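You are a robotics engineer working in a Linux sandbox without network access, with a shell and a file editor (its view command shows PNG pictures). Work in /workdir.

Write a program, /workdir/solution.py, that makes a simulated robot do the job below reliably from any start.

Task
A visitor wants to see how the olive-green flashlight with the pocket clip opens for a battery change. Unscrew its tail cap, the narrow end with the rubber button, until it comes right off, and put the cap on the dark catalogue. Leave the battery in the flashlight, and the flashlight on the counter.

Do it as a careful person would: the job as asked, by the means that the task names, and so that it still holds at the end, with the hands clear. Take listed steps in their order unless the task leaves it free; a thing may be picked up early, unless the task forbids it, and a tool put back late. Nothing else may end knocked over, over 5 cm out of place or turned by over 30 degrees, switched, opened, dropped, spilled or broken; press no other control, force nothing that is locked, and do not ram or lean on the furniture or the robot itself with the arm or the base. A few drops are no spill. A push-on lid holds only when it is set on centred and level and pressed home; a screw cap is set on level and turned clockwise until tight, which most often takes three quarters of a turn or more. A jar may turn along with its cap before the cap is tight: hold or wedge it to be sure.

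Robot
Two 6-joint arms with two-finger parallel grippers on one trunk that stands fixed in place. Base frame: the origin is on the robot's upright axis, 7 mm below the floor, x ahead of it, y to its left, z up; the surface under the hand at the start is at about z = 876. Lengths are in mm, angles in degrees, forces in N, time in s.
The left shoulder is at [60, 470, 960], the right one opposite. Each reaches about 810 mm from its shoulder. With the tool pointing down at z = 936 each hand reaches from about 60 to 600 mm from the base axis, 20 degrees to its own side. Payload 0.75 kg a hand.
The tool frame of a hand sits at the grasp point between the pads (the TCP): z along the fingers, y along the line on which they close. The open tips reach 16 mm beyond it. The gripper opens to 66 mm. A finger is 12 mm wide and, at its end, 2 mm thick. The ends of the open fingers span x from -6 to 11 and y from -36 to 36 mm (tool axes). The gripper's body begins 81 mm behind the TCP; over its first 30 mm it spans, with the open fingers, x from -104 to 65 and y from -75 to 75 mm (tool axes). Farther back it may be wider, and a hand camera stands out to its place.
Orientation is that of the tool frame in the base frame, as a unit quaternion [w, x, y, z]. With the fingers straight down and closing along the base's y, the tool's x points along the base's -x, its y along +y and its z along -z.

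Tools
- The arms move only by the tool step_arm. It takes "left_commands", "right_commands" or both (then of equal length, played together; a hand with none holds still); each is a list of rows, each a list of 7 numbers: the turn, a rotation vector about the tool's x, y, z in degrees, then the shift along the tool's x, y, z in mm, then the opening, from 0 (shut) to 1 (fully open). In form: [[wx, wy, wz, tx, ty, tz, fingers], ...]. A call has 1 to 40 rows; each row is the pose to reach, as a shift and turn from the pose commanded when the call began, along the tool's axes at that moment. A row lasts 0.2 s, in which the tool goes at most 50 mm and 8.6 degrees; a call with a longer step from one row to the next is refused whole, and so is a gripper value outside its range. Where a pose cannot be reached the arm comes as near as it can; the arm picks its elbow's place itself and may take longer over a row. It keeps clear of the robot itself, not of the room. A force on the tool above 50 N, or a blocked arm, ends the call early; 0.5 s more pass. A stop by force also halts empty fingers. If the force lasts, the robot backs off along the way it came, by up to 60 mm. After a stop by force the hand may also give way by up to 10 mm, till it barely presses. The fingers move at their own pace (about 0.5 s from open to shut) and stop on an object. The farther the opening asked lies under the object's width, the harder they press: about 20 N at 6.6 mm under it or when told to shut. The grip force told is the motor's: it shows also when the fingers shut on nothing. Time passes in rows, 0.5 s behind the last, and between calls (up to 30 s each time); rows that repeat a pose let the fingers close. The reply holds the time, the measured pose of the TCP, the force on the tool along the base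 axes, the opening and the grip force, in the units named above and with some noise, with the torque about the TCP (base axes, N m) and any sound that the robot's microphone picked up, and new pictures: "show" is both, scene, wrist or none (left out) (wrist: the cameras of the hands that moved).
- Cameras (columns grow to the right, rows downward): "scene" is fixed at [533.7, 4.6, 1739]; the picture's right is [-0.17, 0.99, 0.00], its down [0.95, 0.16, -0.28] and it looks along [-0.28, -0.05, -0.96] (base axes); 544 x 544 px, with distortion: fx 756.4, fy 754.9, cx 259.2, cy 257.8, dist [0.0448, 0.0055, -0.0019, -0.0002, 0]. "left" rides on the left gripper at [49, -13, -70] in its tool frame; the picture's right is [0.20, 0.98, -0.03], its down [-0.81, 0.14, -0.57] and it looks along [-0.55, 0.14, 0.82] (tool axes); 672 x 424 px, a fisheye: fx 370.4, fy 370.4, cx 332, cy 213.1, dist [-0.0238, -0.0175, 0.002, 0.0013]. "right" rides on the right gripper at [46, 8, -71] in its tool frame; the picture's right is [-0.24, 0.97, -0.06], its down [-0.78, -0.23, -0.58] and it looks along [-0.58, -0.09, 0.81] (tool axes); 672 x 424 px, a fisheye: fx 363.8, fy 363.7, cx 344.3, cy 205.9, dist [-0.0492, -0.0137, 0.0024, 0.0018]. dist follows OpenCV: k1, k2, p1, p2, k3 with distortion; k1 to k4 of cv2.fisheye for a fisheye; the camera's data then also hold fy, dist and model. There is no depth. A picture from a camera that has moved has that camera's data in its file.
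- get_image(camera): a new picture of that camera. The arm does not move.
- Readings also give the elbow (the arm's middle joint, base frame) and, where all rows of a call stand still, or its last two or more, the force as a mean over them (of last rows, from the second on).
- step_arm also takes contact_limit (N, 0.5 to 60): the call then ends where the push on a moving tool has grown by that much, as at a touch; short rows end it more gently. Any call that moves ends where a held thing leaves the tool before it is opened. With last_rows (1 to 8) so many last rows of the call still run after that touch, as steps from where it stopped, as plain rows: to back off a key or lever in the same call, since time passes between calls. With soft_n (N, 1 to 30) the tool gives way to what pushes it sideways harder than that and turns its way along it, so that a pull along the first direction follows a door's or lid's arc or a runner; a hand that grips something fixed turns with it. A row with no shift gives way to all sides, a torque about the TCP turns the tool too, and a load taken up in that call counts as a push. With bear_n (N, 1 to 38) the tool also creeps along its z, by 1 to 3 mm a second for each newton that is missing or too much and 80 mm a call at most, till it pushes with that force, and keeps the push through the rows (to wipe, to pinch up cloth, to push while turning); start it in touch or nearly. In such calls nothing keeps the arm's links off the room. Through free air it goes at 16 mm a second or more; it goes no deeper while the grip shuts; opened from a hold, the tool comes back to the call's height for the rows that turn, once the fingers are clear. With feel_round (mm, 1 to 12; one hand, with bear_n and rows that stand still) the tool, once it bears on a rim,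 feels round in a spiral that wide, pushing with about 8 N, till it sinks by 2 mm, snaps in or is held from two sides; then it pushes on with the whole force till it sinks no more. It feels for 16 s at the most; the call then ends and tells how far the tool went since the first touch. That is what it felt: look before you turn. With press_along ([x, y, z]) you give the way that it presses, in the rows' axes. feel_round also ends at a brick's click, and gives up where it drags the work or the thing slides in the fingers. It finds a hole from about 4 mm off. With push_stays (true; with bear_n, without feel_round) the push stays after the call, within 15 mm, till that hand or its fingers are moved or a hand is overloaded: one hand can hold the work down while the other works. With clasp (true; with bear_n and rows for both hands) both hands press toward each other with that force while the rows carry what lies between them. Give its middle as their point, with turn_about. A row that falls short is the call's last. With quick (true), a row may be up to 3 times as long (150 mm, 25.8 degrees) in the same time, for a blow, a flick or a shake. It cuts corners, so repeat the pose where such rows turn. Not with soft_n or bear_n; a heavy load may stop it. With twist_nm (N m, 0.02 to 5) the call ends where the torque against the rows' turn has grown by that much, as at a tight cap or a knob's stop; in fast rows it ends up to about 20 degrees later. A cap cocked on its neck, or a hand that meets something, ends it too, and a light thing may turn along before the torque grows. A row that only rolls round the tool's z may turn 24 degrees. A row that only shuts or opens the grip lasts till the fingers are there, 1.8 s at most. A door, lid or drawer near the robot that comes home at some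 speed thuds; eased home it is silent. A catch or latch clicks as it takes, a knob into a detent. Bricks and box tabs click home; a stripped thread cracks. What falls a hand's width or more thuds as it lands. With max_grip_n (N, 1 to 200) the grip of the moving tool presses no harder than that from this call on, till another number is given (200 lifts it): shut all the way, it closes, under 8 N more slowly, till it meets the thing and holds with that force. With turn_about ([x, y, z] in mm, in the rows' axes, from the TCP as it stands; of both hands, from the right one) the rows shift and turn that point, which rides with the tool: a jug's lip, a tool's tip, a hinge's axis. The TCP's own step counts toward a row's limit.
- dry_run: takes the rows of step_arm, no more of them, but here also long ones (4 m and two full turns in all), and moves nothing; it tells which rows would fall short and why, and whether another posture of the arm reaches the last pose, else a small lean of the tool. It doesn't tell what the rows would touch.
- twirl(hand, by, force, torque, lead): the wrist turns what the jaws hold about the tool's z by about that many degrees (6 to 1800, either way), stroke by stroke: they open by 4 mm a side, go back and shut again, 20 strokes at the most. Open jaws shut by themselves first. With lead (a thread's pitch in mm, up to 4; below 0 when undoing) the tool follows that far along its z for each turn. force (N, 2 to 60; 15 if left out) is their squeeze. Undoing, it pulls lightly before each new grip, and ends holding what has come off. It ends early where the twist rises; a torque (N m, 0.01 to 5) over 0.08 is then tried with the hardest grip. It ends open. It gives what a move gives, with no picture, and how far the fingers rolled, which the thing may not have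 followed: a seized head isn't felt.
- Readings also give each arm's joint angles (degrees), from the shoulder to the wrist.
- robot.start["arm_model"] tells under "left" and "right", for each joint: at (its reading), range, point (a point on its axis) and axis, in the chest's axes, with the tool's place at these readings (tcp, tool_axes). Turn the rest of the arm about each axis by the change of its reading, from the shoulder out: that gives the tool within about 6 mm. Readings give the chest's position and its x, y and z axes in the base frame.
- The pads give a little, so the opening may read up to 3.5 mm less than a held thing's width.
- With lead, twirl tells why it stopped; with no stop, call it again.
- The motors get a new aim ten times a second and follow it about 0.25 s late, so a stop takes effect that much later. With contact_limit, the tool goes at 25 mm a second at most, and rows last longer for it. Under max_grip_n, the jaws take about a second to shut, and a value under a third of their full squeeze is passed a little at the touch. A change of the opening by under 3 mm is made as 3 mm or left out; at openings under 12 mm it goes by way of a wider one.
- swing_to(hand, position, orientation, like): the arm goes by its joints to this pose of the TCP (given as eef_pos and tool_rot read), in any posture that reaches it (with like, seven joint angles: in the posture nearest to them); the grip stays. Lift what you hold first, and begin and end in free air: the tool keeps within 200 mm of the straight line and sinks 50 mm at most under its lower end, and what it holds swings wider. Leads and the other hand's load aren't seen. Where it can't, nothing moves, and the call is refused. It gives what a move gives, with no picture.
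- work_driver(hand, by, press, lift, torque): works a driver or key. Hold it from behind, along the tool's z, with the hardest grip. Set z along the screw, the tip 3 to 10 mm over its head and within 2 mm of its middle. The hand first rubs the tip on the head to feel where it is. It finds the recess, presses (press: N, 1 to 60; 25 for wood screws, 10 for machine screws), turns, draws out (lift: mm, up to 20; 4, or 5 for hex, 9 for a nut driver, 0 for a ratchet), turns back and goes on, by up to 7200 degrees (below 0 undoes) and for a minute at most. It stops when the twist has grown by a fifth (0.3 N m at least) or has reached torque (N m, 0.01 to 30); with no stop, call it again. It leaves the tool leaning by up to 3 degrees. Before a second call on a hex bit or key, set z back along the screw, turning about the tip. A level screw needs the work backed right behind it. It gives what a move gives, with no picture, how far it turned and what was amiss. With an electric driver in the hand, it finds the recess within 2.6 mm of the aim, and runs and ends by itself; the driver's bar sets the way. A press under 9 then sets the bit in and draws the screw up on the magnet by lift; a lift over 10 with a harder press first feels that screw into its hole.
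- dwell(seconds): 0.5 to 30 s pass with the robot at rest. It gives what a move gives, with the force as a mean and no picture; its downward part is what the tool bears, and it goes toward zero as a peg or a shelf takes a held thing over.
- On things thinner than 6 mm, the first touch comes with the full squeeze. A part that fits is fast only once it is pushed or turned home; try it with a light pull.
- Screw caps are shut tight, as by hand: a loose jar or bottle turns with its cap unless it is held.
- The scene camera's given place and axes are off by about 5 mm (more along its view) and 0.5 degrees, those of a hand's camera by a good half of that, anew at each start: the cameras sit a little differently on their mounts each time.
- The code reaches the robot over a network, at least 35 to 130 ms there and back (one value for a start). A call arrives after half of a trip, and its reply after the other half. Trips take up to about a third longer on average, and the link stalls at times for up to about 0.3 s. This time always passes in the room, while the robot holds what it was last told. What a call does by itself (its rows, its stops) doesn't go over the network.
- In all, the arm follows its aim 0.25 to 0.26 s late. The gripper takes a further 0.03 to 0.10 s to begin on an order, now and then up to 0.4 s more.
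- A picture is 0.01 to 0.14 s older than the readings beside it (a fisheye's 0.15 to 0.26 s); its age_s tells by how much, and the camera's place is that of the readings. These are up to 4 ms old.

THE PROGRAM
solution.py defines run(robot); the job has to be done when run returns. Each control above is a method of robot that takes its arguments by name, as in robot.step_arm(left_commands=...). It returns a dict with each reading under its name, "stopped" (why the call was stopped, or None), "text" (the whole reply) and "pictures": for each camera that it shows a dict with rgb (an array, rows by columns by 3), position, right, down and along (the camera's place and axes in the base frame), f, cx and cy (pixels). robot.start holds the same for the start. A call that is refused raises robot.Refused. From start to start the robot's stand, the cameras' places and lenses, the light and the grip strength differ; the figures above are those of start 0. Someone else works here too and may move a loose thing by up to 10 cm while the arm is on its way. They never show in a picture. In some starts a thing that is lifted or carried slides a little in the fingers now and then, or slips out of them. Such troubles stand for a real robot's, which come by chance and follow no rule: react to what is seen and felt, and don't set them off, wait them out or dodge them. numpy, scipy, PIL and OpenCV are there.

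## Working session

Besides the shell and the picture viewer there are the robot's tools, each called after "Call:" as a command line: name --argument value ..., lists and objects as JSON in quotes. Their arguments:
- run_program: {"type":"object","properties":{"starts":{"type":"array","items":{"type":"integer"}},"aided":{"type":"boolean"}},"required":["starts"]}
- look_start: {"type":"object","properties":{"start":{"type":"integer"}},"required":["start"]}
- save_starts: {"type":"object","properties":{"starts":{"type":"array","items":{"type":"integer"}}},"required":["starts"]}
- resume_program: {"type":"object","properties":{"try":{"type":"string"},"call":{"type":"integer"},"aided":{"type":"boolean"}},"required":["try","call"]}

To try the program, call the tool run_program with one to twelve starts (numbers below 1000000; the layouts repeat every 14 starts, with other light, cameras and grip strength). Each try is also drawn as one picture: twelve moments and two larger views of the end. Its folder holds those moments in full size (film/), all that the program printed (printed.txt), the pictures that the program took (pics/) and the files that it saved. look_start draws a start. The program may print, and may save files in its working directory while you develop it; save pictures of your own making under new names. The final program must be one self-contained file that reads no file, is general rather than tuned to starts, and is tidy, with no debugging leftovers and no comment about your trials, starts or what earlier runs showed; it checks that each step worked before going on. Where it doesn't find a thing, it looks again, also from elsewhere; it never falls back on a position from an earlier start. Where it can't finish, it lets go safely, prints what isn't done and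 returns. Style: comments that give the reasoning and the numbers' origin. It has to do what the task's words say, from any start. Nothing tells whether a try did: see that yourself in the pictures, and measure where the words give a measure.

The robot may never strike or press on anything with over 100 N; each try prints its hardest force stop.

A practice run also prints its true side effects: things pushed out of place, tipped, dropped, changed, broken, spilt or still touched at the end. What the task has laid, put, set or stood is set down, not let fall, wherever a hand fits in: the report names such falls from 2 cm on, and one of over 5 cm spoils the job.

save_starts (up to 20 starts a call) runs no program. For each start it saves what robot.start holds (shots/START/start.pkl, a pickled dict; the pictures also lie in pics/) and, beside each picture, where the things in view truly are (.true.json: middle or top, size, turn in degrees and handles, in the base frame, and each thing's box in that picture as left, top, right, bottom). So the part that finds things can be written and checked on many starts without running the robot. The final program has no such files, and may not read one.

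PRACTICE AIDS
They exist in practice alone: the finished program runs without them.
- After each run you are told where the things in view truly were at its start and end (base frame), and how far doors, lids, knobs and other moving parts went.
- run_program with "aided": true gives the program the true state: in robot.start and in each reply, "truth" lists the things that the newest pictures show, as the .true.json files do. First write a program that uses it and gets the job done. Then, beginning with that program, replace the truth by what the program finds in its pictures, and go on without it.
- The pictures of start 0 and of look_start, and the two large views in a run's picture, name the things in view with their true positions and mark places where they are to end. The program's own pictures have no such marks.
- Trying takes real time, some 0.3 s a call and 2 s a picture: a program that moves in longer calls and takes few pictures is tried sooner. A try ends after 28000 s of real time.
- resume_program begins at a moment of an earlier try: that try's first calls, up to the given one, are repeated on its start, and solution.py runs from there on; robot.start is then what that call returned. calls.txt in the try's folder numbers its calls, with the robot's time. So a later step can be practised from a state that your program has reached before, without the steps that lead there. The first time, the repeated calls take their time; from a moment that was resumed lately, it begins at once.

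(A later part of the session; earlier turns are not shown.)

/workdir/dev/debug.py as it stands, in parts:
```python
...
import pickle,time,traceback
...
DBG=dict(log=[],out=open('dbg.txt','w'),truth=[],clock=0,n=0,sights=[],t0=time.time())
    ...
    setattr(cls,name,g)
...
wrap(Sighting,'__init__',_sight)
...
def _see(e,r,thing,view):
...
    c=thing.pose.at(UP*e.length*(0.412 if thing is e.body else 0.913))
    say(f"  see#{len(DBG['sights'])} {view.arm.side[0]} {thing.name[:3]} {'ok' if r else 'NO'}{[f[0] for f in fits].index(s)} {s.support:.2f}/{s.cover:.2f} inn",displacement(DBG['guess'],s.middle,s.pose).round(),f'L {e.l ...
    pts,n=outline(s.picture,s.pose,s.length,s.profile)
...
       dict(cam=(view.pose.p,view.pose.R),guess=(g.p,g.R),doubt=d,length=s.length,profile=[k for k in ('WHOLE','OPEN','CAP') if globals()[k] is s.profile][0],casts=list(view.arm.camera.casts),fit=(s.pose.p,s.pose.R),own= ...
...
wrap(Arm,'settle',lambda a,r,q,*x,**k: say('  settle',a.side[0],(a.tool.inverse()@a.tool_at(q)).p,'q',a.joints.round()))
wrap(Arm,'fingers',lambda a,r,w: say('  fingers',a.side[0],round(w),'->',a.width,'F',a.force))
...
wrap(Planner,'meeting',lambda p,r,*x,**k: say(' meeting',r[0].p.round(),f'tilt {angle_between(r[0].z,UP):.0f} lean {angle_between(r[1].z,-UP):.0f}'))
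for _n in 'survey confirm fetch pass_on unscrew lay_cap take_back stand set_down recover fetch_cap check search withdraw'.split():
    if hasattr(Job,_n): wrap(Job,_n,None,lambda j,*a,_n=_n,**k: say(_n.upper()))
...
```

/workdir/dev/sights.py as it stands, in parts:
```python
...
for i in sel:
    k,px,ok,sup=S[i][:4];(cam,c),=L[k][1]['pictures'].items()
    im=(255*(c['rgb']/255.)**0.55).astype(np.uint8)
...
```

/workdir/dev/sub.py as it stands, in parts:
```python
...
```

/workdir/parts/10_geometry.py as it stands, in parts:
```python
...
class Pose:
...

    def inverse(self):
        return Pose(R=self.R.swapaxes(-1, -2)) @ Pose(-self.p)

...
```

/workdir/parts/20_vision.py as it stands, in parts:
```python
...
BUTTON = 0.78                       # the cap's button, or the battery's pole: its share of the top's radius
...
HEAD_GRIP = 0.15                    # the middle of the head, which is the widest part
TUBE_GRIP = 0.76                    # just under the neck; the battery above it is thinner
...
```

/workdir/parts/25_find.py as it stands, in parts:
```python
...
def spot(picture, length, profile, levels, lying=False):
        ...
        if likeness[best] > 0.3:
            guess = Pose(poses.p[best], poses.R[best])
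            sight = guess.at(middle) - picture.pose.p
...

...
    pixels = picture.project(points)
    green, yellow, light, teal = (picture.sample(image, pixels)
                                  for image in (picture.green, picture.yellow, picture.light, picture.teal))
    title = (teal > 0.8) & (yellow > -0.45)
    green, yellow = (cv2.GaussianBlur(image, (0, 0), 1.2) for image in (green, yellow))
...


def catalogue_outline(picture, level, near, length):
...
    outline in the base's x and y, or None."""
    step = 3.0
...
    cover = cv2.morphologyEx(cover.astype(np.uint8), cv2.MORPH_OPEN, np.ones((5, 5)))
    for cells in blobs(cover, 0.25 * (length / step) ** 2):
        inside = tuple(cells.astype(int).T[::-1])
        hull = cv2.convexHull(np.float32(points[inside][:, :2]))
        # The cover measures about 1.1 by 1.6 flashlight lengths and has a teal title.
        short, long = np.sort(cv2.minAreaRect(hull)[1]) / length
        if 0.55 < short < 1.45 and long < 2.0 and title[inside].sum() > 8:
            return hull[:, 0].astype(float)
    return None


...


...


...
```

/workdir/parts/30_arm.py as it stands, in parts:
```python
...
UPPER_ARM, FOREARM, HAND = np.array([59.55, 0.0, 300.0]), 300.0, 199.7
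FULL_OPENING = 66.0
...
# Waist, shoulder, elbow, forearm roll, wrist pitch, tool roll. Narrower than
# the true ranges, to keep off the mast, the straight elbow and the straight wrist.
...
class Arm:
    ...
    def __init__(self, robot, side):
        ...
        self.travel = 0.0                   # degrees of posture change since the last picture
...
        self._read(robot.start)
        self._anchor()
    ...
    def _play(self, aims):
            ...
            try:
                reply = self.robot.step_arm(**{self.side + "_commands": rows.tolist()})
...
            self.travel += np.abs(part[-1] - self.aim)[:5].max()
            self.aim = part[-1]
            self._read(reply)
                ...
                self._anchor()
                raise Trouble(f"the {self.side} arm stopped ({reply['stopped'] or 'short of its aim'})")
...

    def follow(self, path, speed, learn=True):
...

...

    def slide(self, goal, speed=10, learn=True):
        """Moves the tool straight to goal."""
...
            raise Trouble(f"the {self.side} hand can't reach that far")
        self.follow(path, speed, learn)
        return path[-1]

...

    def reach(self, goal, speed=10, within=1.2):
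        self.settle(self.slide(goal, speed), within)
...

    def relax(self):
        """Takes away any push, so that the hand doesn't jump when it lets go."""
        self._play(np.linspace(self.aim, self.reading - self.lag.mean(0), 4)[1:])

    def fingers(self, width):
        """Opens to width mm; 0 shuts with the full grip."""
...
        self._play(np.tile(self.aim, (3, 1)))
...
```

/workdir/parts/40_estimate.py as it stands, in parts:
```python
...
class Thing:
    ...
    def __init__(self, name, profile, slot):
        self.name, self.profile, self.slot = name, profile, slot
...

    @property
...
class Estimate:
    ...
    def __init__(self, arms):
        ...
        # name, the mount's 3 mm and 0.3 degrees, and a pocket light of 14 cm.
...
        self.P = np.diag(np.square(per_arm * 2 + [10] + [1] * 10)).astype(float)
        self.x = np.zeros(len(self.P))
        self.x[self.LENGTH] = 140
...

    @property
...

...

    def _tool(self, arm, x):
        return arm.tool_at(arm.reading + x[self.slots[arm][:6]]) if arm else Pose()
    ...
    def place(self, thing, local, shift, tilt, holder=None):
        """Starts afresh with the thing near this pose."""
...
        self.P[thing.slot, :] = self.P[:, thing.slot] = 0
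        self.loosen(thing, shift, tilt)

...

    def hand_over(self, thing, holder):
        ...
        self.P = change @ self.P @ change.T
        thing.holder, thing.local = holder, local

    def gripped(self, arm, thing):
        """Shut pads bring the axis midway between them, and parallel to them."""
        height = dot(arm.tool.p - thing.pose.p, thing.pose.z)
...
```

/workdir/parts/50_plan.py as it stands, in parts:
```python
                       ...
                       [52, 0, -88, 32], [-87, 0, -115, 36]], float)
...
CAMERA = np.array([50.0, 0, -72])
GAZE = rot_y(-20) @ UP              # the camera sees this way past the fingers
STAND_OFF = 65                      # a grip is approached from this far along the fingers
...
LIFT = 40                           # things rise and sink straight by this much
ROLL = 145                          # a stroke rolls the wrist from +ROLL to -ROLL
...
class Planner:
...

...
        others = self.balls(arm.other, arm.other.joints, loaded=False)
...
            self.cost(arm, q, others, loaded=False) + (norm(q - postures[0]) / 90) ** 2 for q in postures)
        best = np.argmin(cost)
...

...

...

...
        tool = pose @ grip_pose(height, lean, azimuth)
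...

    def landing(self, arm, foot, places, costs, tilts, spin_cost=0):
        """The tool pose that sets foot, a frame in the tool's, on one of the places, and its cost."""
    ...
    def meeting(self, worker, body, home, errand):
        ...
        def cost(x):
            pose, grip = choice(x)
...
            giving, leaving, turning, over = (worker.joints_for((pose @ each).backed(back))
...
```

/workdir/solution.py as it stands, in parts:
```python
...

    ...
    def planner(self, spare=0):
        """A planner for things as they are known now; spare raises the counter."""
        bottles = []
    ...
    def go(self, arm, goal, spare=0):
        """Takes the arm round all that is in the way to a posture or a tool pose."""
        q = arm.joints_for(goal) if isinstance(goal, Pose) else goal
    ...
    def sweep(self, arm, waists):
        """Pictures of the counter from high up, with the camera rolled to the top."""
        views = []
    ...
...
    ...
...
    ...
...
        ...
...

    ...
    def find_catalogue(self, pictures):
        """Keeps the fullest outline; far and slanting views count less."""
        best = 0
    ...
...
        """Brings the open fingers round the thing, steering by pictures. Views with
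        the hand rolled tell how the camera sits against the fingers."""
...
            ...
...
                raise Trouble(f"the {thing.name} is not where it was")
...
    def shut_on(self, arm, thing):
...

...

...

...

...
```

```bash
cd /workdir && cat > parts/60_job.py <<'E'
# ---------------------------------------------------------------- looking and handling

class Workplace:
    """The two arms, what is known of the counter, and ways to look at and handle things."""

    def __init__(self, robot):
        self.scene = Camera(robot, "scene")
        self.arms = left, right = Arm(robot, "left"), Arm(robot, "right")
        left.other, right.other = right, left
        self.estimate = Estimate(self.arms)
        self.overviews = []                 # pictures that show the surroundings
        self.home = None                    # where the flashlight stood on the counter
        self.catalogue = None               # its outline

    @property
    def length(self):
        return self.estimate.length

    @property
    def body(self):
        return self.estimate.body

    @property
    def cap(self):
        return self.estimate.cap

    def located(self, picture):
        return self.estimate.locate(picture) if isinstance(picture, View) else picture

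    def planner(self, spare=0):
        """A planner for things as they are known now; spare raises the counter."""
        bottles = []
        for picture in self.overviews:
            for place in bottle_places(self.located(picture), self.home[2], self.length):
                same = [group for group in bottles if norm(np.mean(group, 0) - place) < 70]
                if same:
                    same[0].append(place)
                else:
                    bottles.append([place])
        clearings = [(self.home, 90)]
        if self.catalogue is not None:
            clearings.append((self.catalogue.mean(0), 110))
        return Planner(self.estimate, self.home[2] + spare, clearings,
                       [np.median(group, 0) for group in bottles])

    def go(self, arm, goal, spare=0):
        """Takes the arm round all that is in the way to a posture or a tool pose."""
        q = arm.joints_for(goal) if isinstance(goal, Pose) else goal
        arm.follow(self.planner(spare).route(arm, q), 30 if arm.holds else 40)

    def park(self, arm):
        if np.abs(arm.joints - RAISED)[1:5].max() > 8:
            self.go(arm, np.r_[np.clip(arm.joints[0], -30, 20), RAISED[1:]])

    def sweep(self, arm, waists):
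        """Pictures of the counter from high up, with the camera rolled to the top."""
        views = []
        arm.follow(np.linspace(arm.joints, np.r_[arm.joints[0], RAISED[1:]], 20)[1:], 40)
        for waist in waists:
            arm.follow(np.linspace(arm.joints, np.r_[waist, RAISED[1:5], 160], 20)[1:], 40)
            views.append(View(arm))
        return views

    def view_of(self, arm, point, distance, spare=0):
        self.go(arm, self.planner(spare).lookout(arm, point, distance), spare)
        self.overviews.append(View(arm))
        return self.overviews[-1]

    def views_round(self, arms, point):
        """Views of a point and then of ever more of the counter round it, taken as needed."""
        for distance in (240, 380):
            for arm in arms:
                yield self.view_of(arm, point, distance)
                self.park(arm)
        for aside in rot_z([0, 90, 180, 270]) @ [170, 0, 0]:
            yield self.view_of(arms[0], point + aside, 300)

    def notice(self, thing, view, unsure=8):
        """Finds a thing that no hand holds: where it was, or else anywhere in the view."""
        if not thing.lost and self.estimate.look(thing, view):
            return True
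        levels = self.home[2] + 4 + np.linspace(-unsure, unsure, 5)
        found = [each for lying in (False, True)
                 for each in spot(self.located(view), self.length, thing.profile, levels, lying)]
        if not found:
            return False
        best = max(found, key=lambda each: each.quality - norm(each.pose.p - thing.pose.p) / 1500)
        self.estimate.place(thing, best.pose, [30, 30, unsure], 5)
        return self.estimate.take_in(thing, best)

    def search(self, thing, arm):
        free = [each for each in (arm, arm.other) if not each.holds]
        if not any(self.notice(thing, view) for view in self.views_round(free, self.estimate.centre(thing))):
            raise Trouble(f"the {thing.name} is nowhere to be seen")

    def look(self, arm, thing):
        return self.estimate.look(thing, View(arm))

    def find_catalogue(self, pictures):
        """Keeps the fullest outline; far and slanting views count less."""
        best = 0
        for picture in map(self.located, pictures):
            hull = catalogue_outline(picture, self.catalogue_top(), self.home, self.length)
            if hull is not None:
                worth = cv2.contourArea(np.float32(hull)) / (200 + norm(hull.mean(0) - picture.pose.p[:2]))
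                if worth > best:
                    best, self.catalogue = worth, hull
        return best > 0

    def catalogue_top(self):
        return self.home[2] + CATALOGUE_THICKNESS * self.length

    def close_in(self, arm, thing, grip, rolls=(), backs=(STAND_OFF, 28), within=1.2):
        """Brings the open fingers round the thing, steering by pictures. Views with
        the hand rolled tell how the camera sits against the fingers."""
        self.go(arm, (thing.pose @ grip).backed(backs[0]))
        here, planner, seen = arm.joints, self.planner(), False
        for roll in rolls:
            swept = np.linspace(here, here + [0, 0, 0, 0, 0, arm.sign * roll], 8)
            if arm.leeway(swept).min() > 0 and planner.gaps(planner.balls(arm, swept), planner.others(arm)).min() > 10:
                arm.follow(swept[-1:], 40, learn=False)
                seen |= self.look(arm, thing)
        arm.roll_to(arm.sign * here[5])
        for back in backs[1:] + (0,):
            # Someone may move a loose thing at any time, so of that only the newest view counts.
            seen = self.look(arm, thing) or (seen and thing.holder is not None)
            if not seen:
                raise Trouble(f"the {thing.name} is not where it was")
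            arm.reach((thing.pose @ grip).backed(back), within=3 if back else within)

    def shut_on(self, arm, thing):
        """The parts are 0.15 to 0.21 lengths wide; the pads give by up to 3.5 mm."""
        arm.fingers(0)
        if not 0.122 * self.length < arm.width < 0.26 * self.length:
            raise Trouble(f"the {arm.side} hand shut to {arm.width:.0f} mm, which doesn't fit the {thing.name}")
        self.estimate.loosen(thing, 1, 1)
        self.estimate.gripped(arm, thing)

    def let_go(self, arm):
        arm.relax()
        arm.fingers(AJAR)
        arm.retreat(-arm.tool.z * STAND_OFF, 15)
        arm.fingers(FULL_OPENING)

    def set_down(self, thing, tool):
        """Lowers in small steps till the hand no longer follows them, then lets go."""
        arm = thing.holder
        arm.reach(tool.shifted(UP * 24), within=2.5)
        arm.slide(tool.shifted(UP * 12), 5)
        heights = [np.inf, np.inf, arm.tool.p[2]]
        while heights[-1] > tool.p[2] - 25:
            arm.creep(UP * -2.5)
            heights.append(arm.tool.p[2])
            # 5 mm of lost way is a push of about 10 N with these soft joints.
            if heights[-4] - heights[-1] < 2.5:
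                break
        else:
            arm.retreat(UP * STAND_OFF)
            raise Trouble(f"the {thing.name} met nothing to stand on")
        self.estimate.hand_over(thing, None)
        self.estimate.loosen(thing, 2, 3)
        self.let_go(arm)


# ---------------------------------------------------------------- the job

class Job(Workplace):
    """The steps. The worker is the hand that fetches the flashlight, turns the cap
    and puts both down; the other one holds the flashlight meanwhile."""

    def __init__(self, robot):
        super().__init__(robot)
        self.worker = None
        self.cap_stance = np.eye(3)         # the cap's way up, in its own frame
        self.checked = False                # both parts were seen after they were last handled
        self.battery_seen = False

    # ------------------------------------------------------------ choices

    def turning_grip(self):
        """The finger tips, 16 mm long, end 3.5 mm short of the cap's rim."""
        return grip_pose(RIM * self.length + 19.5, 0, 0)

    def stands(self):
        return not self.body.lost and angle_between(self.body.pose.z, UP) < 30

    def fetching_grip(self, arm):
        if self.stands():
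            return self.planner().grip(arm, [self.body.pose], RIM * self.length + 15, LEANS)
        return self.planner().low_grip(arm, self.body.pose, 0.65 * self.length, np.arange(75, 29, -5))

    def cap_foot(self):
        """The cap is as wide as it is high, so its middle is as high whichever way it rests."""
        return Pose(self.estimate.middle(self.cap), self.cap_stance).backed((1 - RIM) / 2 * self.length)

    def cap_places(self):
        """Places well inside the catalogue's outline, and a cost for being near its edge."""
        low, high = self.catalogue.min(0), self.catalogue.max(0)
        grid = np.mgrid[low[0]:high[0]:14, low[1]:high[1]:14].reshape(2, -1).T
        depth = depth_in(self.catalogue, grid)
        keep = depth >= min(32, depth.max())
        return np.c_[grid[keep], np.full(keep.sum(), self.catalogue_top())], ((depth.max() - depth[keep]) / 30) ** 2

    def cap_landing(self, arm, local):
        """From a tilt of 24 degrees the squat cap still rocks onto its rim."""
        return self.planner().landing(arm, local @ self.cap_foot(), *self.cap_places(), np.arange(0, 25, 6))

    def laying_grip(self):
        """A leaning grip on the cap, by which the worker reaches the catalogue's middle."""
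        places, costs = self.cap_places()
        there = Pose(places[np.argmin(costs)]) @ self.cap_foot().inverse()
        return self.planner().grip(self.worker, [there], RIM * self.length + 18, LEANS)[0]

    def worker_for(self, grip):
        """The hand that best reaches both the flashlight and the catalogue."""
        def cost(arm):
            lay = 0 if self.catalogue is None else self.cap_landing(arm, self.turning_grip().inverse())[1]
            return grip(arm)[1] + min(lay, 15)

        return min(self.arms, key=cost)

    # ------------------------------------------------------------ steps

    def survey(self):
        """Finds the standing flashlight: first ahead and where the arms point, then all round."""
        for all_round in (False, True):
            self.overviews = []
            for arm in self.arms:
                waists = np.arange(70, -141, -30) if all_round else np.arange(55, min(-36, arm.joints[0] - 30), -30)
                self.overviews += self.sweep(arm, waists[::-1])
            self.overviews.append(Picture(self.scene))
            # Any counter height is tried at which these arms could work.
            found = [sighting for picture in self.overviews
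                     for sighting in spot(picture, self.length, WHOLE, np.arange(780, 1081, 20))
                     if min(norm(sighting.pose.p - arm.shoulder) for arm in self.arms) < 850]

            def votes(one):
                return one.support + sum((each.support * each.cover) ** 2 for each in found
                                         if norm(each.pose.p - one.pose.p) < 130) * 5

            if any(self.confirm(sighting, found) for sighting in sorted(found, key=votes, reverse=True)[:3]):
                return
        raise Trouble("the olive flashlight was not found")

    def confirm(self, sighting, found):
        """Takes a closer look at a sighting. The counter's height is at first
        as unsure as the flashlight's size, so the arm keeps farther off."""
        self.estimate = Estimate(self.arms)
        self.estimate.place(self.body, Pose(sighting.pose.p), 50, 0.1)
        for each in sorted(found, key=lambda each: -each.support):
            if isinstance(each.picture, View) and each.support > 0.6:
                self.estimate.take_in(self.body, each)
        self.home = self.body.pose.p
        self.find_catalogue(self.overviews)
        arm = self.worker_for(self.fetching_grip)
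        if self.notice(self.body, self.view_of(arm, self.estimate.centre(self.body), 330, spare=50), unsure=40):
            self.worker, self.home = arm, self.body.pose.p
        return self.worker is not None

    def fetch(self):
        body = self.body
        self.checked = False
        for _ in range(2):
            looker = self.worker
            self.search(body, looker)
            if self.stands():
                self.home = body.pose.p
            self.worker = self.worker_for(self.fetching_grip)
            self.park(self.worker.other)
            if self.worker is looker:
                break
        self.pick_up(self.worker, body, self.fetching_grip(self.worker)[0])
        self.find_catalogue(self.overviews)

    def pick_up(self, arm, thing, grip):
        upright = thing is self.body and self.stands()
        arm.fingers(FULL_OPENING if upright else AJAR)
        self.close_in(arm, thing, grip, rolls=(-60, 60))
        if upright:
            self.home = thing.pose.p
        self.shut_on(arm, thing)
        self.estimate.hand_over(thing, arm)
        arm.retreat(UP * LIFT)
        self.look(arm, thing)

    def pass_on(self):
        worker, helper, body = self.worker, self.worker.other, self.body
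        errand = worker.joints
        if self.catalogue is not None:
            errand = worker.joints_for(self.cap_landing(worker, self.laying_grip().inverse())[0])
        pose, grip = self.planner().meeting(worker, body, self.home, errand)
        self.park(helper)
        self.go(worker, pose @ body.local.inverse())
        self.look(worker, body)
        self.close_in(helper, body, grip, backs=(FAR_OFF, STAND_OFF, 28), within=2.5)
        self.change_hands(helper)

    def change_hands(self, taker):
        self.shut_on(taker, self.body)
        self.estimate.hand_over(self.body, taker)
        self.let_go(taker.other)
        self.estimate.loosen(self.body, 1, 1)
        self.look(taker.other, self.body)

    def cap_gives(self):
        """Pulls by 9 mm. A free cap follows; one on its thread follows by under 1 mm."""
        worker, start = self.worker, self.worker.tool

        def height():
            return self.body.pose.inverse().at(worker.tool.p)[2]

        before = height()
        worker.slide(start.shifted(9 * self.body.pose.z), 5, learn=False)
        return height() - before > 4

    def unscrew(self):
        worker, body, cap = self.worker, self.body, self.cap
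        grip = self.turning_grip()
        grip = grip.rolled(ROLL - worker.sign * worker.joints_for(body.pose @ grip)[5])
        self.close_in(worker, body, grip, rolls=(-240, -120))
        for _ in range(9):
            self.shut_on(worker, body)
            in_hand = worker.tool.inverse() @ body.pose
            worker.roll_to(-ROLL)
            seated = worker.tool
            if self.cap_gives():
                break
            worker.slide(seated, 5, learn=False)
            worker.relax()
            worker.fingers(AJAR)
            worker.roll_to(ROLL)
            self.look(worker, body)
            worker.reach(body.pose @ grip)
        else:
            raise Trouble("the cap is still on after seven turns")
        if self.catalogue is not None and self.cap_landing(worker, in_hand)[1] > EASY:
            # Pointing down, the hand doesn't reach the catalogue. So the loose cap
            # rests over the battery while the hand takes it anew, at a slant.
            worker.slide(seated, 5, learn=False)
            self.let_go(worker)
            self.close_in(worker, body, self.planner().grip_like(worker, body.pose, self.laying_grip()))
            self.shut_on(worker, body)
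            in_hand = worker.tool.inverse() @ body.pose
            if not self.cap_gives():
                raise Trouble("the cap has caught on its thread again")
        body.profile = OPEN
        self.estimate.place(cap, in_hand, 1.5, 2, holder=worker)
        # Slowly at first, for the battery reaches 12 mm into the cap.
        worker.retreat(body.pose.z * 18, 5)
        worker.retreat(body.pose.z * 38)
        self.look(worker, body)

    def lay_cap(self):
        cap, arm = self.cap, self.cap.holder
        near = self.home if self.catalogue is None else np.r_[self.catalogue.mean(0), self.home[2]]
        if not any(self.find_catalogue([view]) for view in self.views_round([arm], near)):
            raise Trouble("the dark catalogue was not found")
        self.estimate.look(cap, self.overviews[-1])
        tool = self.cap_landing(arm, cap.local)[0]
        there = tool @ cap.local
        self.go(arm, tool.shifted(UP * LIFT))
        view = View(arm)
        self.estimate.look(cap, view)
        if not cover_round(view, (there @ self.cap_foot()).p):
            raise Trouble("the catalogue is not where it was")
        self.set_down(cap, there @ cap.local.inverse())
        self.look(arm, cap)

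    def take_back(self):
        """The grip is one with which the worker can stand the flashlight as it stood."""
        worker, body, planner = self.worker, self.body, self.planner()
        grip = planner.grip(worker, [Pose(self.home)], TUBE_GRIP * self.length, LEANS)[0]
        self.close_in(worker, body, planner.grip_like(worker, body.pose, grip))
        self.change_hands(worker)
        self.look(worker, body)

    def counter_places(self):
        """Places on the bare counter within 4 cm of the flashlight's, and their costs."""
        aside = np.r_[[[0, 0, 0]], *(rot_z(np.arange(0, 360, 30)) @ [radius, 0, 0] for radius in (20, 38))]
        places = self.home + aside
        room = np.full(len(places), np.inf)
        if self.catalogue is not None:
            room = -depth_in(self.catalogue, places) - 18
        if self.cap.local and not self.cap.holder:
            room = np.minimum(room, norm((places - self.estimate.centre(self.cap))[:, :2]) - 30)
        return places, norm(aside) / 10 + 10 * pinch(column(room), 15)

    def stand(self):
        body, arm = self.body, self.body.holder
        self.park(arm.other)
        tool = self.planner().landing(arm, body.local, *self.counter_places(), [0], spin_cost=2)[0]
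        there = tool @ body.local
        self.go(arm, tool.shifted(UP * LIFT))
        self.look(arm, body)
        self.set_down(body, there @ body.local.inverse())
        self.look(arm, body)

    def check(self):
        """Looks at both parts from above, and at the catalogue and the battery."""
        self.search(self.body, self.worker)
        self.battery_seen = battery_shows(self.located(self.overviews[-1]), self.body.pose, self.length)
        self.search(self.cap, self.worker)
        self.find_catalogue(self.overviews[-1:])
        self.checked = True

    def cap_is_laid(self):
        return bool(self.cap.local and not self.cap.holder and not self.cap.lost and self.catalogue is not None
                    and depth_in(self.catalogue, [self.estimate.centre(self.cap)])[0] > 15)

    def fetch_cap(self):
        """Picks up a cap that has fallen or lies beside the catalogue."""
        cap = self.cap

        def grip(arm):
            upright = abs(cap.pose.z[2]) > 0.7
            return self.planner().low_grip(arm, cap.pose, self.estimate.middle(cap)[2],
                                           LEANS if upright else np.r_[90, 30:151:10])

        self.checked = False
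        arm = self.worker_for(grip)
        self.park(arm.other)
        self.search(cap, arm)
        self.cap_stance = cap.pose.R.T
        self.pick_up(arm, cap, grip(arm)[0])

    def withdraw(self):
        for arm in self.arms:
            if not arm.holds:
                self.park(arm)

    def recover(self):
        """After a mishap: notes what the hands still hold, and frees the rest."""
        body, cap = self.body, self.cap
        for arm in self.arms:
            arm.fingers(arm.opening * FULL_OPENING)
        slid_off = cap.holder and not cap.holder.holds and norm(cap.pose.p - body.pose.p) < 40
        for thing in (cap, body):
            if thing.holder and not thing.holder.holds:
                other = thing.holder.other
                if thing is body and other.holds and other is not cap.holder:
                    self.estimate.hand_over(body, other)
                else:
                    self.estimate.lose(thing, self.home[2])
        for arm in self.arms:
            near = any(thing.local and norm(self.estimate.centre(thing) - arm.tool.p) < 110 for thing in (body, cap))
            if arm not in (body.holder, cap.holder) and (near or arm.opening < 1):
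                self.let_go(arm)
        if slid_off and not battery_shows(self.located(View(self.worker)), body.pose, self.length):
            cap.local, body.profile = None, WHOLE

    # ------------------------------------------------------------ their order

    def next_step(self):
        body, cap = self.body, self.cap
        if not self.worker:
            return self.survey
        if not cap.local:
            return {None: self.fetch, self.worker: self.pass_on}.get(body.holder, self.unscrew)
        if cap.holder:
            return self.lay_cap
        if body.holder:
            return self.stand if body.holder is self.worker else self.take_back
        if not self.checked:
            return self.check
        if not self.stands():
            return self.fetch
        return None if self.cap_is_laid() else self.fetch_cap

    def next_way_out(self):
        """The steps that empty the hands when the job can't be finished."""
        if self.cap.holder:
            return self.put_cap_aside
        if self.body.holder:
            return self.stand if self.body.holder is self.worker else self.take_back
        return None

    def put_cap_aside(self):
        arm = self.cap.holder
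        places = self.home + rot_z(np.arange(0, 360, 30)) @ [55, 0, 0]
        tool = self.planner().landing(arm, self.cap.local @ self.cap_foot(), places, np.zeros(12), (0, 15, 30, 45))[0]
        self.go(arm, tool.shifted(UP * LIFT))
        self.set_down(self.cap, tool)

    def work(self, next_step, patience):
        """Does step after step, and carries on after so many mishaps."""
        for mishaps in range(patience):
            try:
                if mishaps or next_step == self.next_way_out:
                    self.recover()
                while step := next_step():
                    step()
                if self.worker:
                    self.withdraw()
                return True
            except Trouble as trouble:
                print(f"Mishap: {trouble}.")
        return False

    def left_undone(self):
        if not self.worker:
            return ["the flashlight was not found"]
        faults = {"the cap is still on": not self.cap.local,
                  "the cap is not on the catalogue": not self.cap_is_laid(),
                  "the flashlight does not stand on the counter": self.body.holder or not self.stands(),
                  "the battery was not seen in the flashlight": self.checked and not self.battery_seen,
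                  "a hand found no safe place to let go": any(arm.holds for arm in self.arms)}
        return [fault for fault, holds in faults.items() if holds]


def run(robot):
    job = Job(robot)
    if not job.work(job.next_step, patience=10):
        job.work(job.next_way_out, patience=3)
    undone = job.left_undone()
    print("Not done: " + "; ".join(undone) + "." if undone else "Done.")
E
python3 - <<'E'
exec(open('/workdir/dev/sub.py').read())
sub('parts/20_vision.py','HEAD_GRIP = 0.15 ','RIM = CAP[0][0]\nHEAD_GRIP = 0.15 ')
between('parts/25_find.py','def catalogue_outline(',None,'''def from_above(picture, centre, half, step):
    """A square of the level plane through centre: its points, how much each has the
    dark green of the catalogue's cover, and whether it has the teal of its title."""
    grid = np.arange(-half, half + 1, step)
    points = np.dstack(np.broadcast_arrays(centre[0] + grid, centre[1] + grid[:, None], centre[2]))
    pixels = picture.project(points)
    green, yellow, light, teal = (picture.sample(image, pixels)
                                  for image in (picture.green, picture.yellow, picture.light, picture.teal))
    title = (teal > 0.8) & (yellow > -0.45)
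    green, yellow = (cv2.GaussianBlur(image, (0, 0), 1.2) for image in (green, yellow))
    return points, (green - yellow > 0.06) & (green > 0.03 - 0.5 * yellow) & (light > 18) & (light < 235), title


def catalogue_outline(picture, level, near, length):
    """The part of the catalogue's cover that the picture shows, as a convex
    outline in the base's x and y, or None."""
    step = 3.0
    points, cover, title = from_above(picture, np.r_[near[:2], level], 480, step)
    cover = cv2.morphologyEx(cover.astype(np.uint8), cv2.MORPH_OPEN, np.ones((5, 5)))
    for cells in blobs(cover, 0.25 * (length / step) ** 2):
        inside = tuple(cells.astype(int).T[::-1])
        hull = cv2.convexHull(np.float32(points[inside][:, :2]))
        # The cover measures about 1.1 by 1.6 flashlight lengths and has a teal title.
        short, long = np.sort(cv2.minAreaRect(hull)[1]) / length
        if 0.55 < short < 1.45 and long < 2.0 and title[inside].sum() > 8:
            return hull[:, 0].astype(float)
    return None


def depth_in(hull, points):
    """How far inside a convex outline each point lies; below 0 outside."""
    return np.array([cv2.pointPolygonTest(np.float32(hull), (float(p[0]), float(p[1])), True) for p in points])


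def cover_round(picture, point):
    """Whether a close view shows the catalogue's cover on all sides of a point."""
    points, cover, _ = from_above(picture, point, 90, 2.0)
    cover = cv2.morphologyEx(cover.astype(np.uint8), cv2.MORPH_OPEN, np.ones((5, 5))) > 0
    return cover.any() and depth_in(cv2.convexHull(np.float32(points[cover][:, :2])), [point])[0] > 12


def battery_shows(picture, pose, length):
    """Whether there is teal where the battery stands out of the open flashlight."""
    height, radius = np.array(BATTERY[-1]) * length
    rings = [rot_z(np.arange(0, 360, 10)) @ [radius, 0, height - down] for down in (0, 3, 6)]
    return picture.sample(picture.teal, picture.project(pose.at(np.array(rings)))).mean() > 0.1


''')
sub('parts/30_arm.py','''FULL_OPENING = 66.0
''','''FULL_OPENING = 66.0
AJAR = 44.0                         # leaves 6 mm a side round the head, 9 round the cap
EMPTY = 8.0                         # fingers that shut further than this hold nothing
''')
sub('parts/30_arm.py','''        self.opening = 1.0
''','''        self.opening, self.holds = 1.0, False
''')
sub('parts/30_arm.py','''            reply = self.robot.step_arm(**{self.side + "_commands": rows.tolist()})
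''','''            try:
                reply = self.robot.step_arm(**{self.side + "_commands": rows.tolist()})
            except self.robot.Refused as refusal:
                raise Trouble(f"a move of the {self.side} arm was refused ({refusal})") from refusal
''')
sub('parts/30_arm.py','''({reply['stopped'] or 'short of its aim'})")
''','''({reply['stopped'] or 'short of its aim'})")
            for arm in (self, self.other):
                if arm.holds and arm.width < EMPTY:
                    arm.holds = False
                    raise Trouble(f"the {arm.side} hand has lost what it held")
''')
between('parts/30_arm.py','    def slide(self','    def reach(self','''    def _line(self, goal):
        """Postures on the straight way to goal, as far as the arm can go, and whether it gets there."""
        path = self.joints_for(self.tool.toward(goal, np.linspace(0, 1, 25)))
        room = self.leeway(path).min(1)
        good = np.cumprod((room[1:] > min(-3, room[0] - 1)) & (np.abs(np.diff(path, axis=0)).max(1) < 30))
        return path[:1 + good.sum()], good.all()

    def slide(self, goal, speed=10, learn=True):
        """Moves the tool straight to goal."""
        path, whole = self._line(goal)
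        if not whole:
            raise Trouble(f"the {self.side} hand can't reach that far")
        self.follow(path, speed, learn)
        return path[-1]

    def retreat(self, by, speed=10):
        """Moves the tool straight by this much, or as far as it gets."""
        self.follow(self._line(self.tool.shifted(by))[0], speed)

''')
between('parts/30_arm.py','    def fingers(self',None,'''    def relax(self):
        """Takes away any push, so that the hand doesn't jump when it lets go."""
        self._play(np.linspace(self.aim, self.reading - self.lag.mean(0), 4)[1:])

    def fingers(self, width):
        """Opens to width mm; 0 shuts with the full grip."""
        self.opening, self.holds = float(min(width / FULL_OPENING, 1)), False
        self._play(np.tile(self.aim, (3, 1)))
        self.holds = width == 0 and self.width > EMPTY


''')
sub('parts/40_estimate.py','''        self.holder, self.local = None, None
''','''        self.holder, self.local, self.lost = None, None, False
''')
sub('parts/40_estimate.py','''        self.x[self.LENGTH] = 140
''','''        self.x[self.LENGTH] = 140
        for arm in arms:
            arm.offset = np.zeros(6)
''')
sub('parts/40_estimate.py','''        arm = [1, 1, 1, 3, 1.5, 3] + [3] * 3 + [0.35] * 3
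        self.P = np.diag(np.square(arm * 2''','''        per_arm = [1, 1, 1, 3, 1.5, 3] + [3] * 3 + [0.35] * 3
        self.P = np.diag(np.square(per_arm * 2''')
sub('parts/40_estimate.py','''    def _tool(self, arm, x):''','''    def centre(self, thing):
        return thing.pose.at(self.middle(thing))

    def _tool(self, arm, x):''')
sub('parts/40_estimate.py','''        thing.holder, thing.local = holder, local
        self.P[thing.slot, :] = self.P[:, thing.slot] = 0
        self.loosen(thing, shift, tilt)
''','''        thing.holder, thing.local, thing.lost = holder, local, False
        self.P[thing.slot, :] = self.P[:, thing.slot] = 0
        self.loosen(thing, shift, tilt)

    def lose(self, thing, counter):
        """The thing has fallen; the search for it is to begin straight below."""
        below = np.r_[self.centre(thing)[:2], counter]
        thing.holder, thing.local, thing.lost = None, Pose(below - self.middle(thing)), True
''')
sub('parts/50_plan.py','LIFT = 40 ','''FAR_OFF = 105                       # or from here, while the hand's own place is still unsure
LEANS = np.arange(0, 71, 5)         # a hand that leans reaches farther
EASY = 6                            # a plan that costs more comes near a joint's limit
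LIFT = 40 ''')
between('parts/50_plan.py','    def grip(self','    def landing(self','''    def _best_grip(self, arm, pose, grips, cost):
        """The grip, and its cost, that leaves the most room to come from the stand-off and to lift."""
        others = self.balls(arm.other, arm.other.joints, loaded=False)
        tool = pose @ grips
        postures = [arm.joints_for(each) for each in (tool, tool.backed(STAND_OFF), tool.shifted(UP * LIFT))]
        cost = cost + (postures[0][:, 5] / 150) ** 2 + sum(
            self.cost(arm, q, others, loaded=False) + (norm(q - postures[0]) / 90) ** 2 for q in postures)
        best = np.argmin(cost)
        return Pose(np.broadcast_to(grips.p, tool.p.shape)[best], grips.R[best]), cost[best]

    def grip(self, arm, pose, height):
        """A grip on a standing thing, as steep as is easy, and its cost."""
        lean, azimuth = (a.ravel() for a in np.meshgrid(LEANS, ALL_ROUND))
        return self._best_grip(arm, pose, grip_pose(height, lean, azimuth), (lean / 40) ** 2)

    def grip_like(self, arm, pose, grip):
        """The same grip, turned about the thing's axis no more than its pose calls for."""
        return self._best_grip(arm, pose, Pose(R=rot_z(ALL_ROUND)) @ grip, (ALL_ROUND / 60) ** 2)[0]

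    def low_grip(self, arm, pose, height, leans):
        """A grip on a thing close to the counter, drawn back so that the finger tips
        stay 3 mm above it, and its cost. The first of leans is liked best."""
        lean, azimuth = (a.ravel() for a in np.meshgrid(leans, ALL_ROUND))
        tool = pose @ grip_pose(height, lean, azimuth)
        lowest = tool.at(FINGER_TIPS)[..., 2].min(1)
        back = np.maximum(self.counter + 3 - lowest, 0) / np.maximum(-tool.z[:, 2], 0.1)
        cost = ((lean - leans[0]) / 40) ** 2 + (back / 7) ** 2 + 5 * np.maximum(back - 12, 0)
        return self._best_grip(arm, pose, pose.inverse() @ tool.backed(column(back)), cost)

''')
sub('parts/50_plan.py','CAMERA = np','FINGER_TIPS = np.array([[x, side * (AJAR / 2 + 2), 16] for x in (-6, 6) for side in (-1, 1)])\nCAMERA = np')
sub('parts/50_plan.py','EASY = 6 ','ALL_ROUND = np.arange(-180, 180, 7.5)\nEASY = 6 ')
sub('parts/60_job.py','grip(arm, [self.body.pose], RIM * self.length + 15, LEANS)','grip(arm, self.body.pose, RIM * self.length + 15)')
sub('parts/60_job.py','grip(self.worker, [there], RIM * self.length + 18, LEANS)','grip(self.worker, there, RIM * self.length + 18)')
sub('parts/60_job.py','grip(worker, [Pose(self.home)], TUBE_GRIP * self.length, LEANS)','grip(worker, Pose(self.home), TUBE_GRIP * self.length)')
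sub('parts/50_plan.py','''holding, coming = (helper.joints_for((pose @ grip).backed(back)) for back in (0, STAND_OFF))''','''holding, coming = (helper.joints_for((pose @ grip).backed(back)) for back in (0, FAR_OFF))''')
# debug
between('dev/debug.py','def _sight(',"wrap(Arm,'settle'",'''def _sight(s,r,picture,guess,doubt,length,profile): DBG.setdefault('fits',[]).append((s,guess,doubt))
wrap(Sighting,'__init__',_sight)
def _take(e,r,thing,s,**k):
    if r: DBG['taken']=s
wrap(Estimate,'take_in',_take)
def _see0(e,thing,view): DBG['guess']=thing.pose;DBG['fits']=[];DBG['taken']=None
def _see(e,r,thing,view):
    fits=DBG['fits'];s=DBG['taken'] or fits[0][0];t=tru('slim clip flashlight' if thing is e.body else 'tail cap',thing.pose.at(e.middle(thing)))
    c=thing.pose.at(UP*e.length*(0.412 if thing is e.body else 0.913))
    say(f"  see#{len(DBG['sights'])} {view.arm.side[0]} {thing.name[:3]} {'ok' if r else 'NO'}{[f[0] for f in fits].index(s)} {s.support:.2f}/{s.cover:.2f} inn",displacement(DBG['guess'],s.middle,s.pose).round(),f'L {e.length:.1f} tilt {angle_between(thing.pose.z,UP):.0f}',*(('err',(c-t['centre']).round(),t['tilt']) if t else ()))
    pts,n=outline(s.picture,s.pose,s.length,s.profile)
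    g,d=fits[0][1:]
    DBG['sights'].append(([i for i,l in enumerate(DBG['log']) if any(c is view.data for c in l[1]['pictures'].values())][0],s.picture.project(s.pose.at(pts)) if len(pts) else np.zeros((0,2)),bool(r),s.support,
       dict(cam=(view.pose.p,view.pose.R),guess=(g.p,g.R),doubt=d,length=s.length,profile=[k for k in ('WHOLE','OPEN','CAP') if globals()[k] is s.profile][0],casts=list(view.arm.camera.casts),fit=(s.pose.p,s.pose.R),own=thing.holder is view.arm,held=thing.holder is not None)))
wrap(Estimate,'look',_see,_see0)
wrap(Workplace,'notice',lambda j,r,t,*a,**k: say('  notice',t.name,r,j.estimate.centre(t).round(),t.pose.z))
def _cr(*a,f=cover_round):
    r=f(*a);say('  cover_round',r,len(DBG['log'])-1,a[1]);return r
cover_round=_cr
def print(*a,file=None,flush=False,p=print):
    if file is None: say('PRINT',*a)
    p(*a,file=file,flush=flush)
''')
sub('dev/debug.py','recover regrip_cap check','recover fetch_cap check search withdraw')
sub('dev/debug.py',"np.set_printoptions(precision=1,suppress=True,linewidth=200)","np.set_printoptions(linewidth=200,formatter={'float':lambda x:f'{round(float(x),1)+0:g}'})")
sub('dev/sights.py','k,px,ok,sup=S[i]','k,px,ok,sup=S[i][:4]')
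E
cat > dev/build.sh <<'E'
#!/bin/bash
cd /workdir; cat parts/*.py dev/debug.py > solution.py; python3 -c "import ast;ast.parse(open('solution.py').read())"; python3 -m pyflakes <(cat parts/*.py) 2>/dev/null
E
chmod +x dev/build.sh; dev/build.sh; python3 --version
```

```text
Python 3.13.15
```

Call:
run_program --starts '[1,2,3,4,5,9]' --aided true

```text
start 1: the program ran to its end; ended at 34 s after 21 calls; force stops 0; side effects: none; picture: runs/023_start1/film.png
truly, at the start (base frame, mm): slim clip flashlight middle [578.0, 30.0, 921.0], turned 9.0 degrees; finch flashlight tail switch middle [578.0, 30.0, 1000.0], slid to -0.0 (shut 0.0, open 2.0); tail cap middle [578.0, 30.0, 987.0], turned 9.0 degrees; bound catalogue middle [536.0, -143.0, 871.0], turned -87.0 degrees; finch flashlight pocket clip middle [580.0, 17.0, 948.0], turned to -0.0 degrees (shut 0.0, open 6.0); lid middle [586.0, -335.0, 1063.0], turned -152.0 degrees; water bottle middle [586.0, -335.0, 967.0], turned -152.0 degrees
truly, at the end (base frame, mm): slim clip flashlight middle [578.0, 30.0, 921.0], turned 9.0 degrees
truly, parts that move: finch flashlight tail switch slides from 0 (shut) to 2 (open) mm: -0 at the start, -0 to -0 on the way, -0 at the end; finch flashlight pocket clip turns from 0 (shut) to 6 (open) degrees: -0 at the start, -0 to -0 on the way, -0 at the end
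EXC ose(np.broadcast_to(grips.p, tool.p.shape)[best], grips.R[best]), cost[best]
                ~~~~~~~~~~~~~~~~~~~~~~~~~~~~~~~~~~~~~~^^^^^^
IndexError: index 654 is out of bounds for axis 0 with size 3

start 2: the program ran to its end; ended at 38 s after 25 calls; force stops 0; side effects: none; picture: runs/023_start2/film.png
truly, at the start (base frame, mm): slim clip flashlight middle [118.0, 836.0, 1024.0], turned 82.0 degrees; lid middle [-37.0, 815.0, 1182.0], turned 130.0 degrees; finch flashlight tail switch middle [118.0, 836.0, 1112.0], slid to -0.0 (shut 0.0, open 3.0); tail cap middle [118.0, 836.0, 1097.0], turned 82.0 degrees; water bottle middle [-37.0, 815.0, 1075.0], turned 130.0 degrees; finch flashlight pocket clip middle [132.0, 834.0, 1054.0], turned to -0.0 degrees (shut 0.0, open 6.0); bound catalogue middle [286.0, 776.0, 969.0], turned -6.0 degrees; spec card middle [140.0, 1088.0, 1002.0], turned -4.0 degrees; spec card middle [-40.0, 1107.0, 1002.0], turned -5.0 degrees; slim fluted flashlight middle [139.0, 1156.0, 1063.0], turned -4.0 degrees
truly, at the end (base frame, mm): slim clip flashlight middle [118.0, 836.0, 1024.0], turned 82.0 degrees
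truly, parts that move: finch flashlight tail switch slides from 0 (shut) to 3 (open) mm: -0 at the start, -0 to -0 on the way, -0 at the end; finch flashlight pocket clip turns from 0 (shut) to 6 (open) degrees: -0 at the start, -0 to -0 on the way, -0 at the end
EXC ose(np.broadcast_to(grips.p, tool.p.shape)[best], grips.R[best]), cost[best]
                ~~~~~~~~~~~~~~~~~~~~~~~~~~~~~~~~~~~~~~^^^^^^
IndexError: index 121 is out of bounds for axis 0 with size 3

start 3: the program ran to its end; ended at 30 s after 21 calls; force stops 0; side effects: none; picture: runs/023_start3/film.png
truly, at the start (base frame, mm): slim clip flashlight middle [598.0, 116.0, 1050.0], turned -8.0 degrees; lid middle [620.0, 293.0, 1212.0], turned 159.0 degrees; water bottle middle [620.0, 293.0, 1102.0], turned 159.0 degrees; battery tester middle [663.0, -611.0, 1038.0], turned -50.0 degrees; tester contact arm middle [704.0, -577.0, 1131.0], turned to -0.0 degrees (shut 0.0, open 100.0)
truly, at the end (base frame, mm): slim clip flashlight middle [598.0, 116.0, 1050.0], turned -8.0 degrees; lid middle [620.0, 293.0, 1212.0], turned 159.0 degrees; finch flashlight tail switch middle [598.0, 116.0, 1139.0], slid to -0.0 (shut 0.0, open 3.0); tail cap middle [598.0, 116.0, 1124.0], turned -8.0 degrees
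truly, parts that move: tester contact arm turns from 0 (shut) to 100 (open) degrees: -0 at the start, -0 to -0 on the way, -0 at the end; finch flashlight tail switch slides from 0 (shut) to 3 (open) mm: -0 at the start, -0 to -0 on the way, -0 at the end
EXC ose(np.broadcast_to(grips.p, tool.p.shape)[best], grips.R[best]), cost[best]
                ~~~~~~~~~~~~~~~~~~~~~~~~~~~~~~~~~~~~~~^^^^^^
IndexError: index 685 is out of bounds for axis 0 with size 3

start 4: the program ran to its end; ended at 32 s after 21 calls; force stops 0; side effects: none; picture: runs/023_start4/film.png
truly, at the start (base frame, mm): slim clip flashlight middle [421.0, 761.0, 1055.0], turned 60.0 degrees
truly, at the end (base frame, mm): slim clip flashlight middle [421.0, 761.0, 1055.0], turned 60.0 degrees
truly, parts that move: finch flashlight tail switch slides from 0 (shut) to 3 (open) mm: -0 at the start, -0 to -0 on the way, -0 at the end; finch flashlight pocket clip turns from 0 (shut) to 6 (open) degrees: -0 at the start, -0 to -0 on the way, -0 at the end
EXC ose(np.broadcast_to(grips.p, tool.p.shape)[best], grips.R[best]), cost[best]
                ~~~~~~~~~~~~~~~~~~~~~~~~~~~~~~~~~~~~~~^^^^^^
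IndexError: index 124 is out of bounds for axis 0 with size 3

start 5: the program ran to its end; ended at 37 s after 25 calls; force stops 0; side effects: none; picture: runs/023_start5/film.png
truly, at the start (base frame, mm): slim clip flashlight middle [147.0, -842.0, 1050.0], turned -77.0 degrees; finch flashlight tail switch middle [147.0, -842.0, 1140.0], slid to -0.0 (shut 0.0, open 3.0); tail cap middle [147.0, -842.0, 1125.0], turned -77.0 degrees; finch flashlight pocket clip middle [133.0, -846.0, 1080.0], turned to -0.0 degrees (shut 0.0, open 6.0); lid middle [277.0, -779.0, 1212.0], turned 12.0 degrees; lid middle [267.0, -645.0, 1212.0], turned 127.0 degrees; water bottle middle [277.0, -779.0, 1102.0], turned 12.0 degrees; water bottle middle [267.0, -645.0, 1102.0], turned 127.0 degrees; bound catalogue middle [-49.0, -829.0, 994.0], turned -174.0 degrees; tumbler middle [-292.0, -789.0, 1037.0], turned -79.0 degrees; spec card middle [163.0, -1109.0, 1028.0], turned -172.0 degrees
truly, at the end (base frame, mm): slim clip flashlight middle [147.0, -842.0, 1050.0], turned -77.0 degrees
truly, parts that move: finch flashlight tail switch slides from 0 (shut) to 3 (open) mm: -0 at the start, -0 to -0 on the way, -0 at the end; finch flashlight pocket clip turns from 0 (shut) to 6 (open) degrees: -0 at the start, -0 to -0 on the way, -0 at the end
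EXC ose(np.broadcast_to(grips.p, tool.p.shape)[best], grips.R[best]), cost[best]
                ~~~~~~~~~~~~~~~~~~~~~~~~~~~~~~~~~~~~~~^^^^^^
IndexError: index 554 is out of bounds for axis 0 with size 3

start 9: the program ran to its end; ended at 32 s after 21 calls; force stops 0; side effects: none; picture: runs/023_start9/film.png
truly, at the start (base frame, mm): slim clip flashlight middle [542.0, -502.0, 1056.0], turned -11.0 degrees; finch flashlight tail switch middle [542.0, -502.0, 1145.0], slid to -0.0 (shut 0.0, open 3.0); tail cap middle [542.0, -502.0, 1130.0], turned -11.0 degrees; tumbler middle [621.0, -396.0, 1043.0], turned -133.0 degrees
truly, at the end (base frame, mm): slim clip flashlight middle [542.0, -502.0, 1056.0], turned -11.0 degrees
truly, parts that move: finch flashlight tail switch slides from 0 (shut) to 3 (open) mm: -0 at the start, -0 to -0 on the way, -0 at the end; finch flashlight pocket clip turns from 0 (shut) to 6 (open) degrees: -0 at the start, -0 to -0 on the way, -0 at the end
EXC ose(np.broadcast_to(grips.p, tool.p.shape)[best], grips.R[best]), cost[best]
                ~~~~~~~~~~~~~~~~~~~~~~~~~~~~~~~~~~~~~~^^^^^^
IndexError: index 606 is out of bounds for axis 0 with size 3
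```

```bash
cd /workdir && python3 - <<'E'
exec(open('/workdir/dev/sub.py').read())
sub('parts/10_geometry.py','''    def inverse(self):''','''    def pick(self, index):
        """One pose of a stack."""
        return Pose(np.broadcast_to(self.p, self.R.shape[:-1])[index], self.R[index])

    def inverse(self):''')
sub('parts/50_plan.py','''        best = np.argmin(cost)
        return Pose(np.broadcast_to(grips.p, tool.p.shape)[best], grips.R[best]), cost[best]''','''        return grips.pick(np.argmin(cost)), cost.min()''')
sub('parts/50_plan.py','''        best = np.argmin(cost)
        return Pose(tool.p[best], tool.R[best]), cost[best]''','''        return tool.pick(np.argmin(cost)), cost.min()''')
sub('parts/25_find.py','Pose(poses.p[best], poses.R[best])','poses.pick(best)')
E
python3 - <<'E'
import pickle,glob,numpy as np
W={}
for f in sorted(glob.glob('/workdir/runs/015_start*/log.pkl')+glob.glob('/workdir/runs/02[23]_start*/log.pkl')):
    n=int(f.split('start')[1].split('/')[0]);w={}
    for tag,d,_ in pickle.load(open(f,'rb'))[:13]:
        for t in d.get('truth',[]):
            if t['name'] in('slim clip flashlight','tail cap','bound catalogue'): w.setdefault(t['name'],t)
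            if t['name']=='water bottle': w.setdefault('b',set()).add(tuple(t['centre'][:2]))
    W[n]=w
pickle.dump(W,open('/workdir/dev/worlds.pkl','wb'))
for n,w in sorted(W.items()): print(n,w['slim clip flashlight']['centre'],w['bound catalogue']['centre'],w['bound catalogue']['size'],w['bound catalogue']['yaw'],w.get('b'))
d=pickle.load(open('/workdir/shots/0/start.pkl','rb'));print([k for k in d])
E
```

```text
0 [490.0, -44.0, 929.0] [437.0, -221.0, 880.0] [132.0, 188.0, 9.0] -93.0 {(638.0, -369.0), (502.0, -461.0)}
1 [578.0, 30.0, 921.0] [536.0, -143.0, 871.0] [135.0, 194.0, 9.0] -87.0 {(586.0, -335.0)}
2 [118.0, 836.0, 1024.0] [286.0, 776.0, 969.0] [159.0, 224.0, 10.0] -6.0 {(-37.0, 815.0)}Traceback (most recent call last):
  File "<stdin>", line 11, in <module>
KeyError: 'bound catalogue'
```

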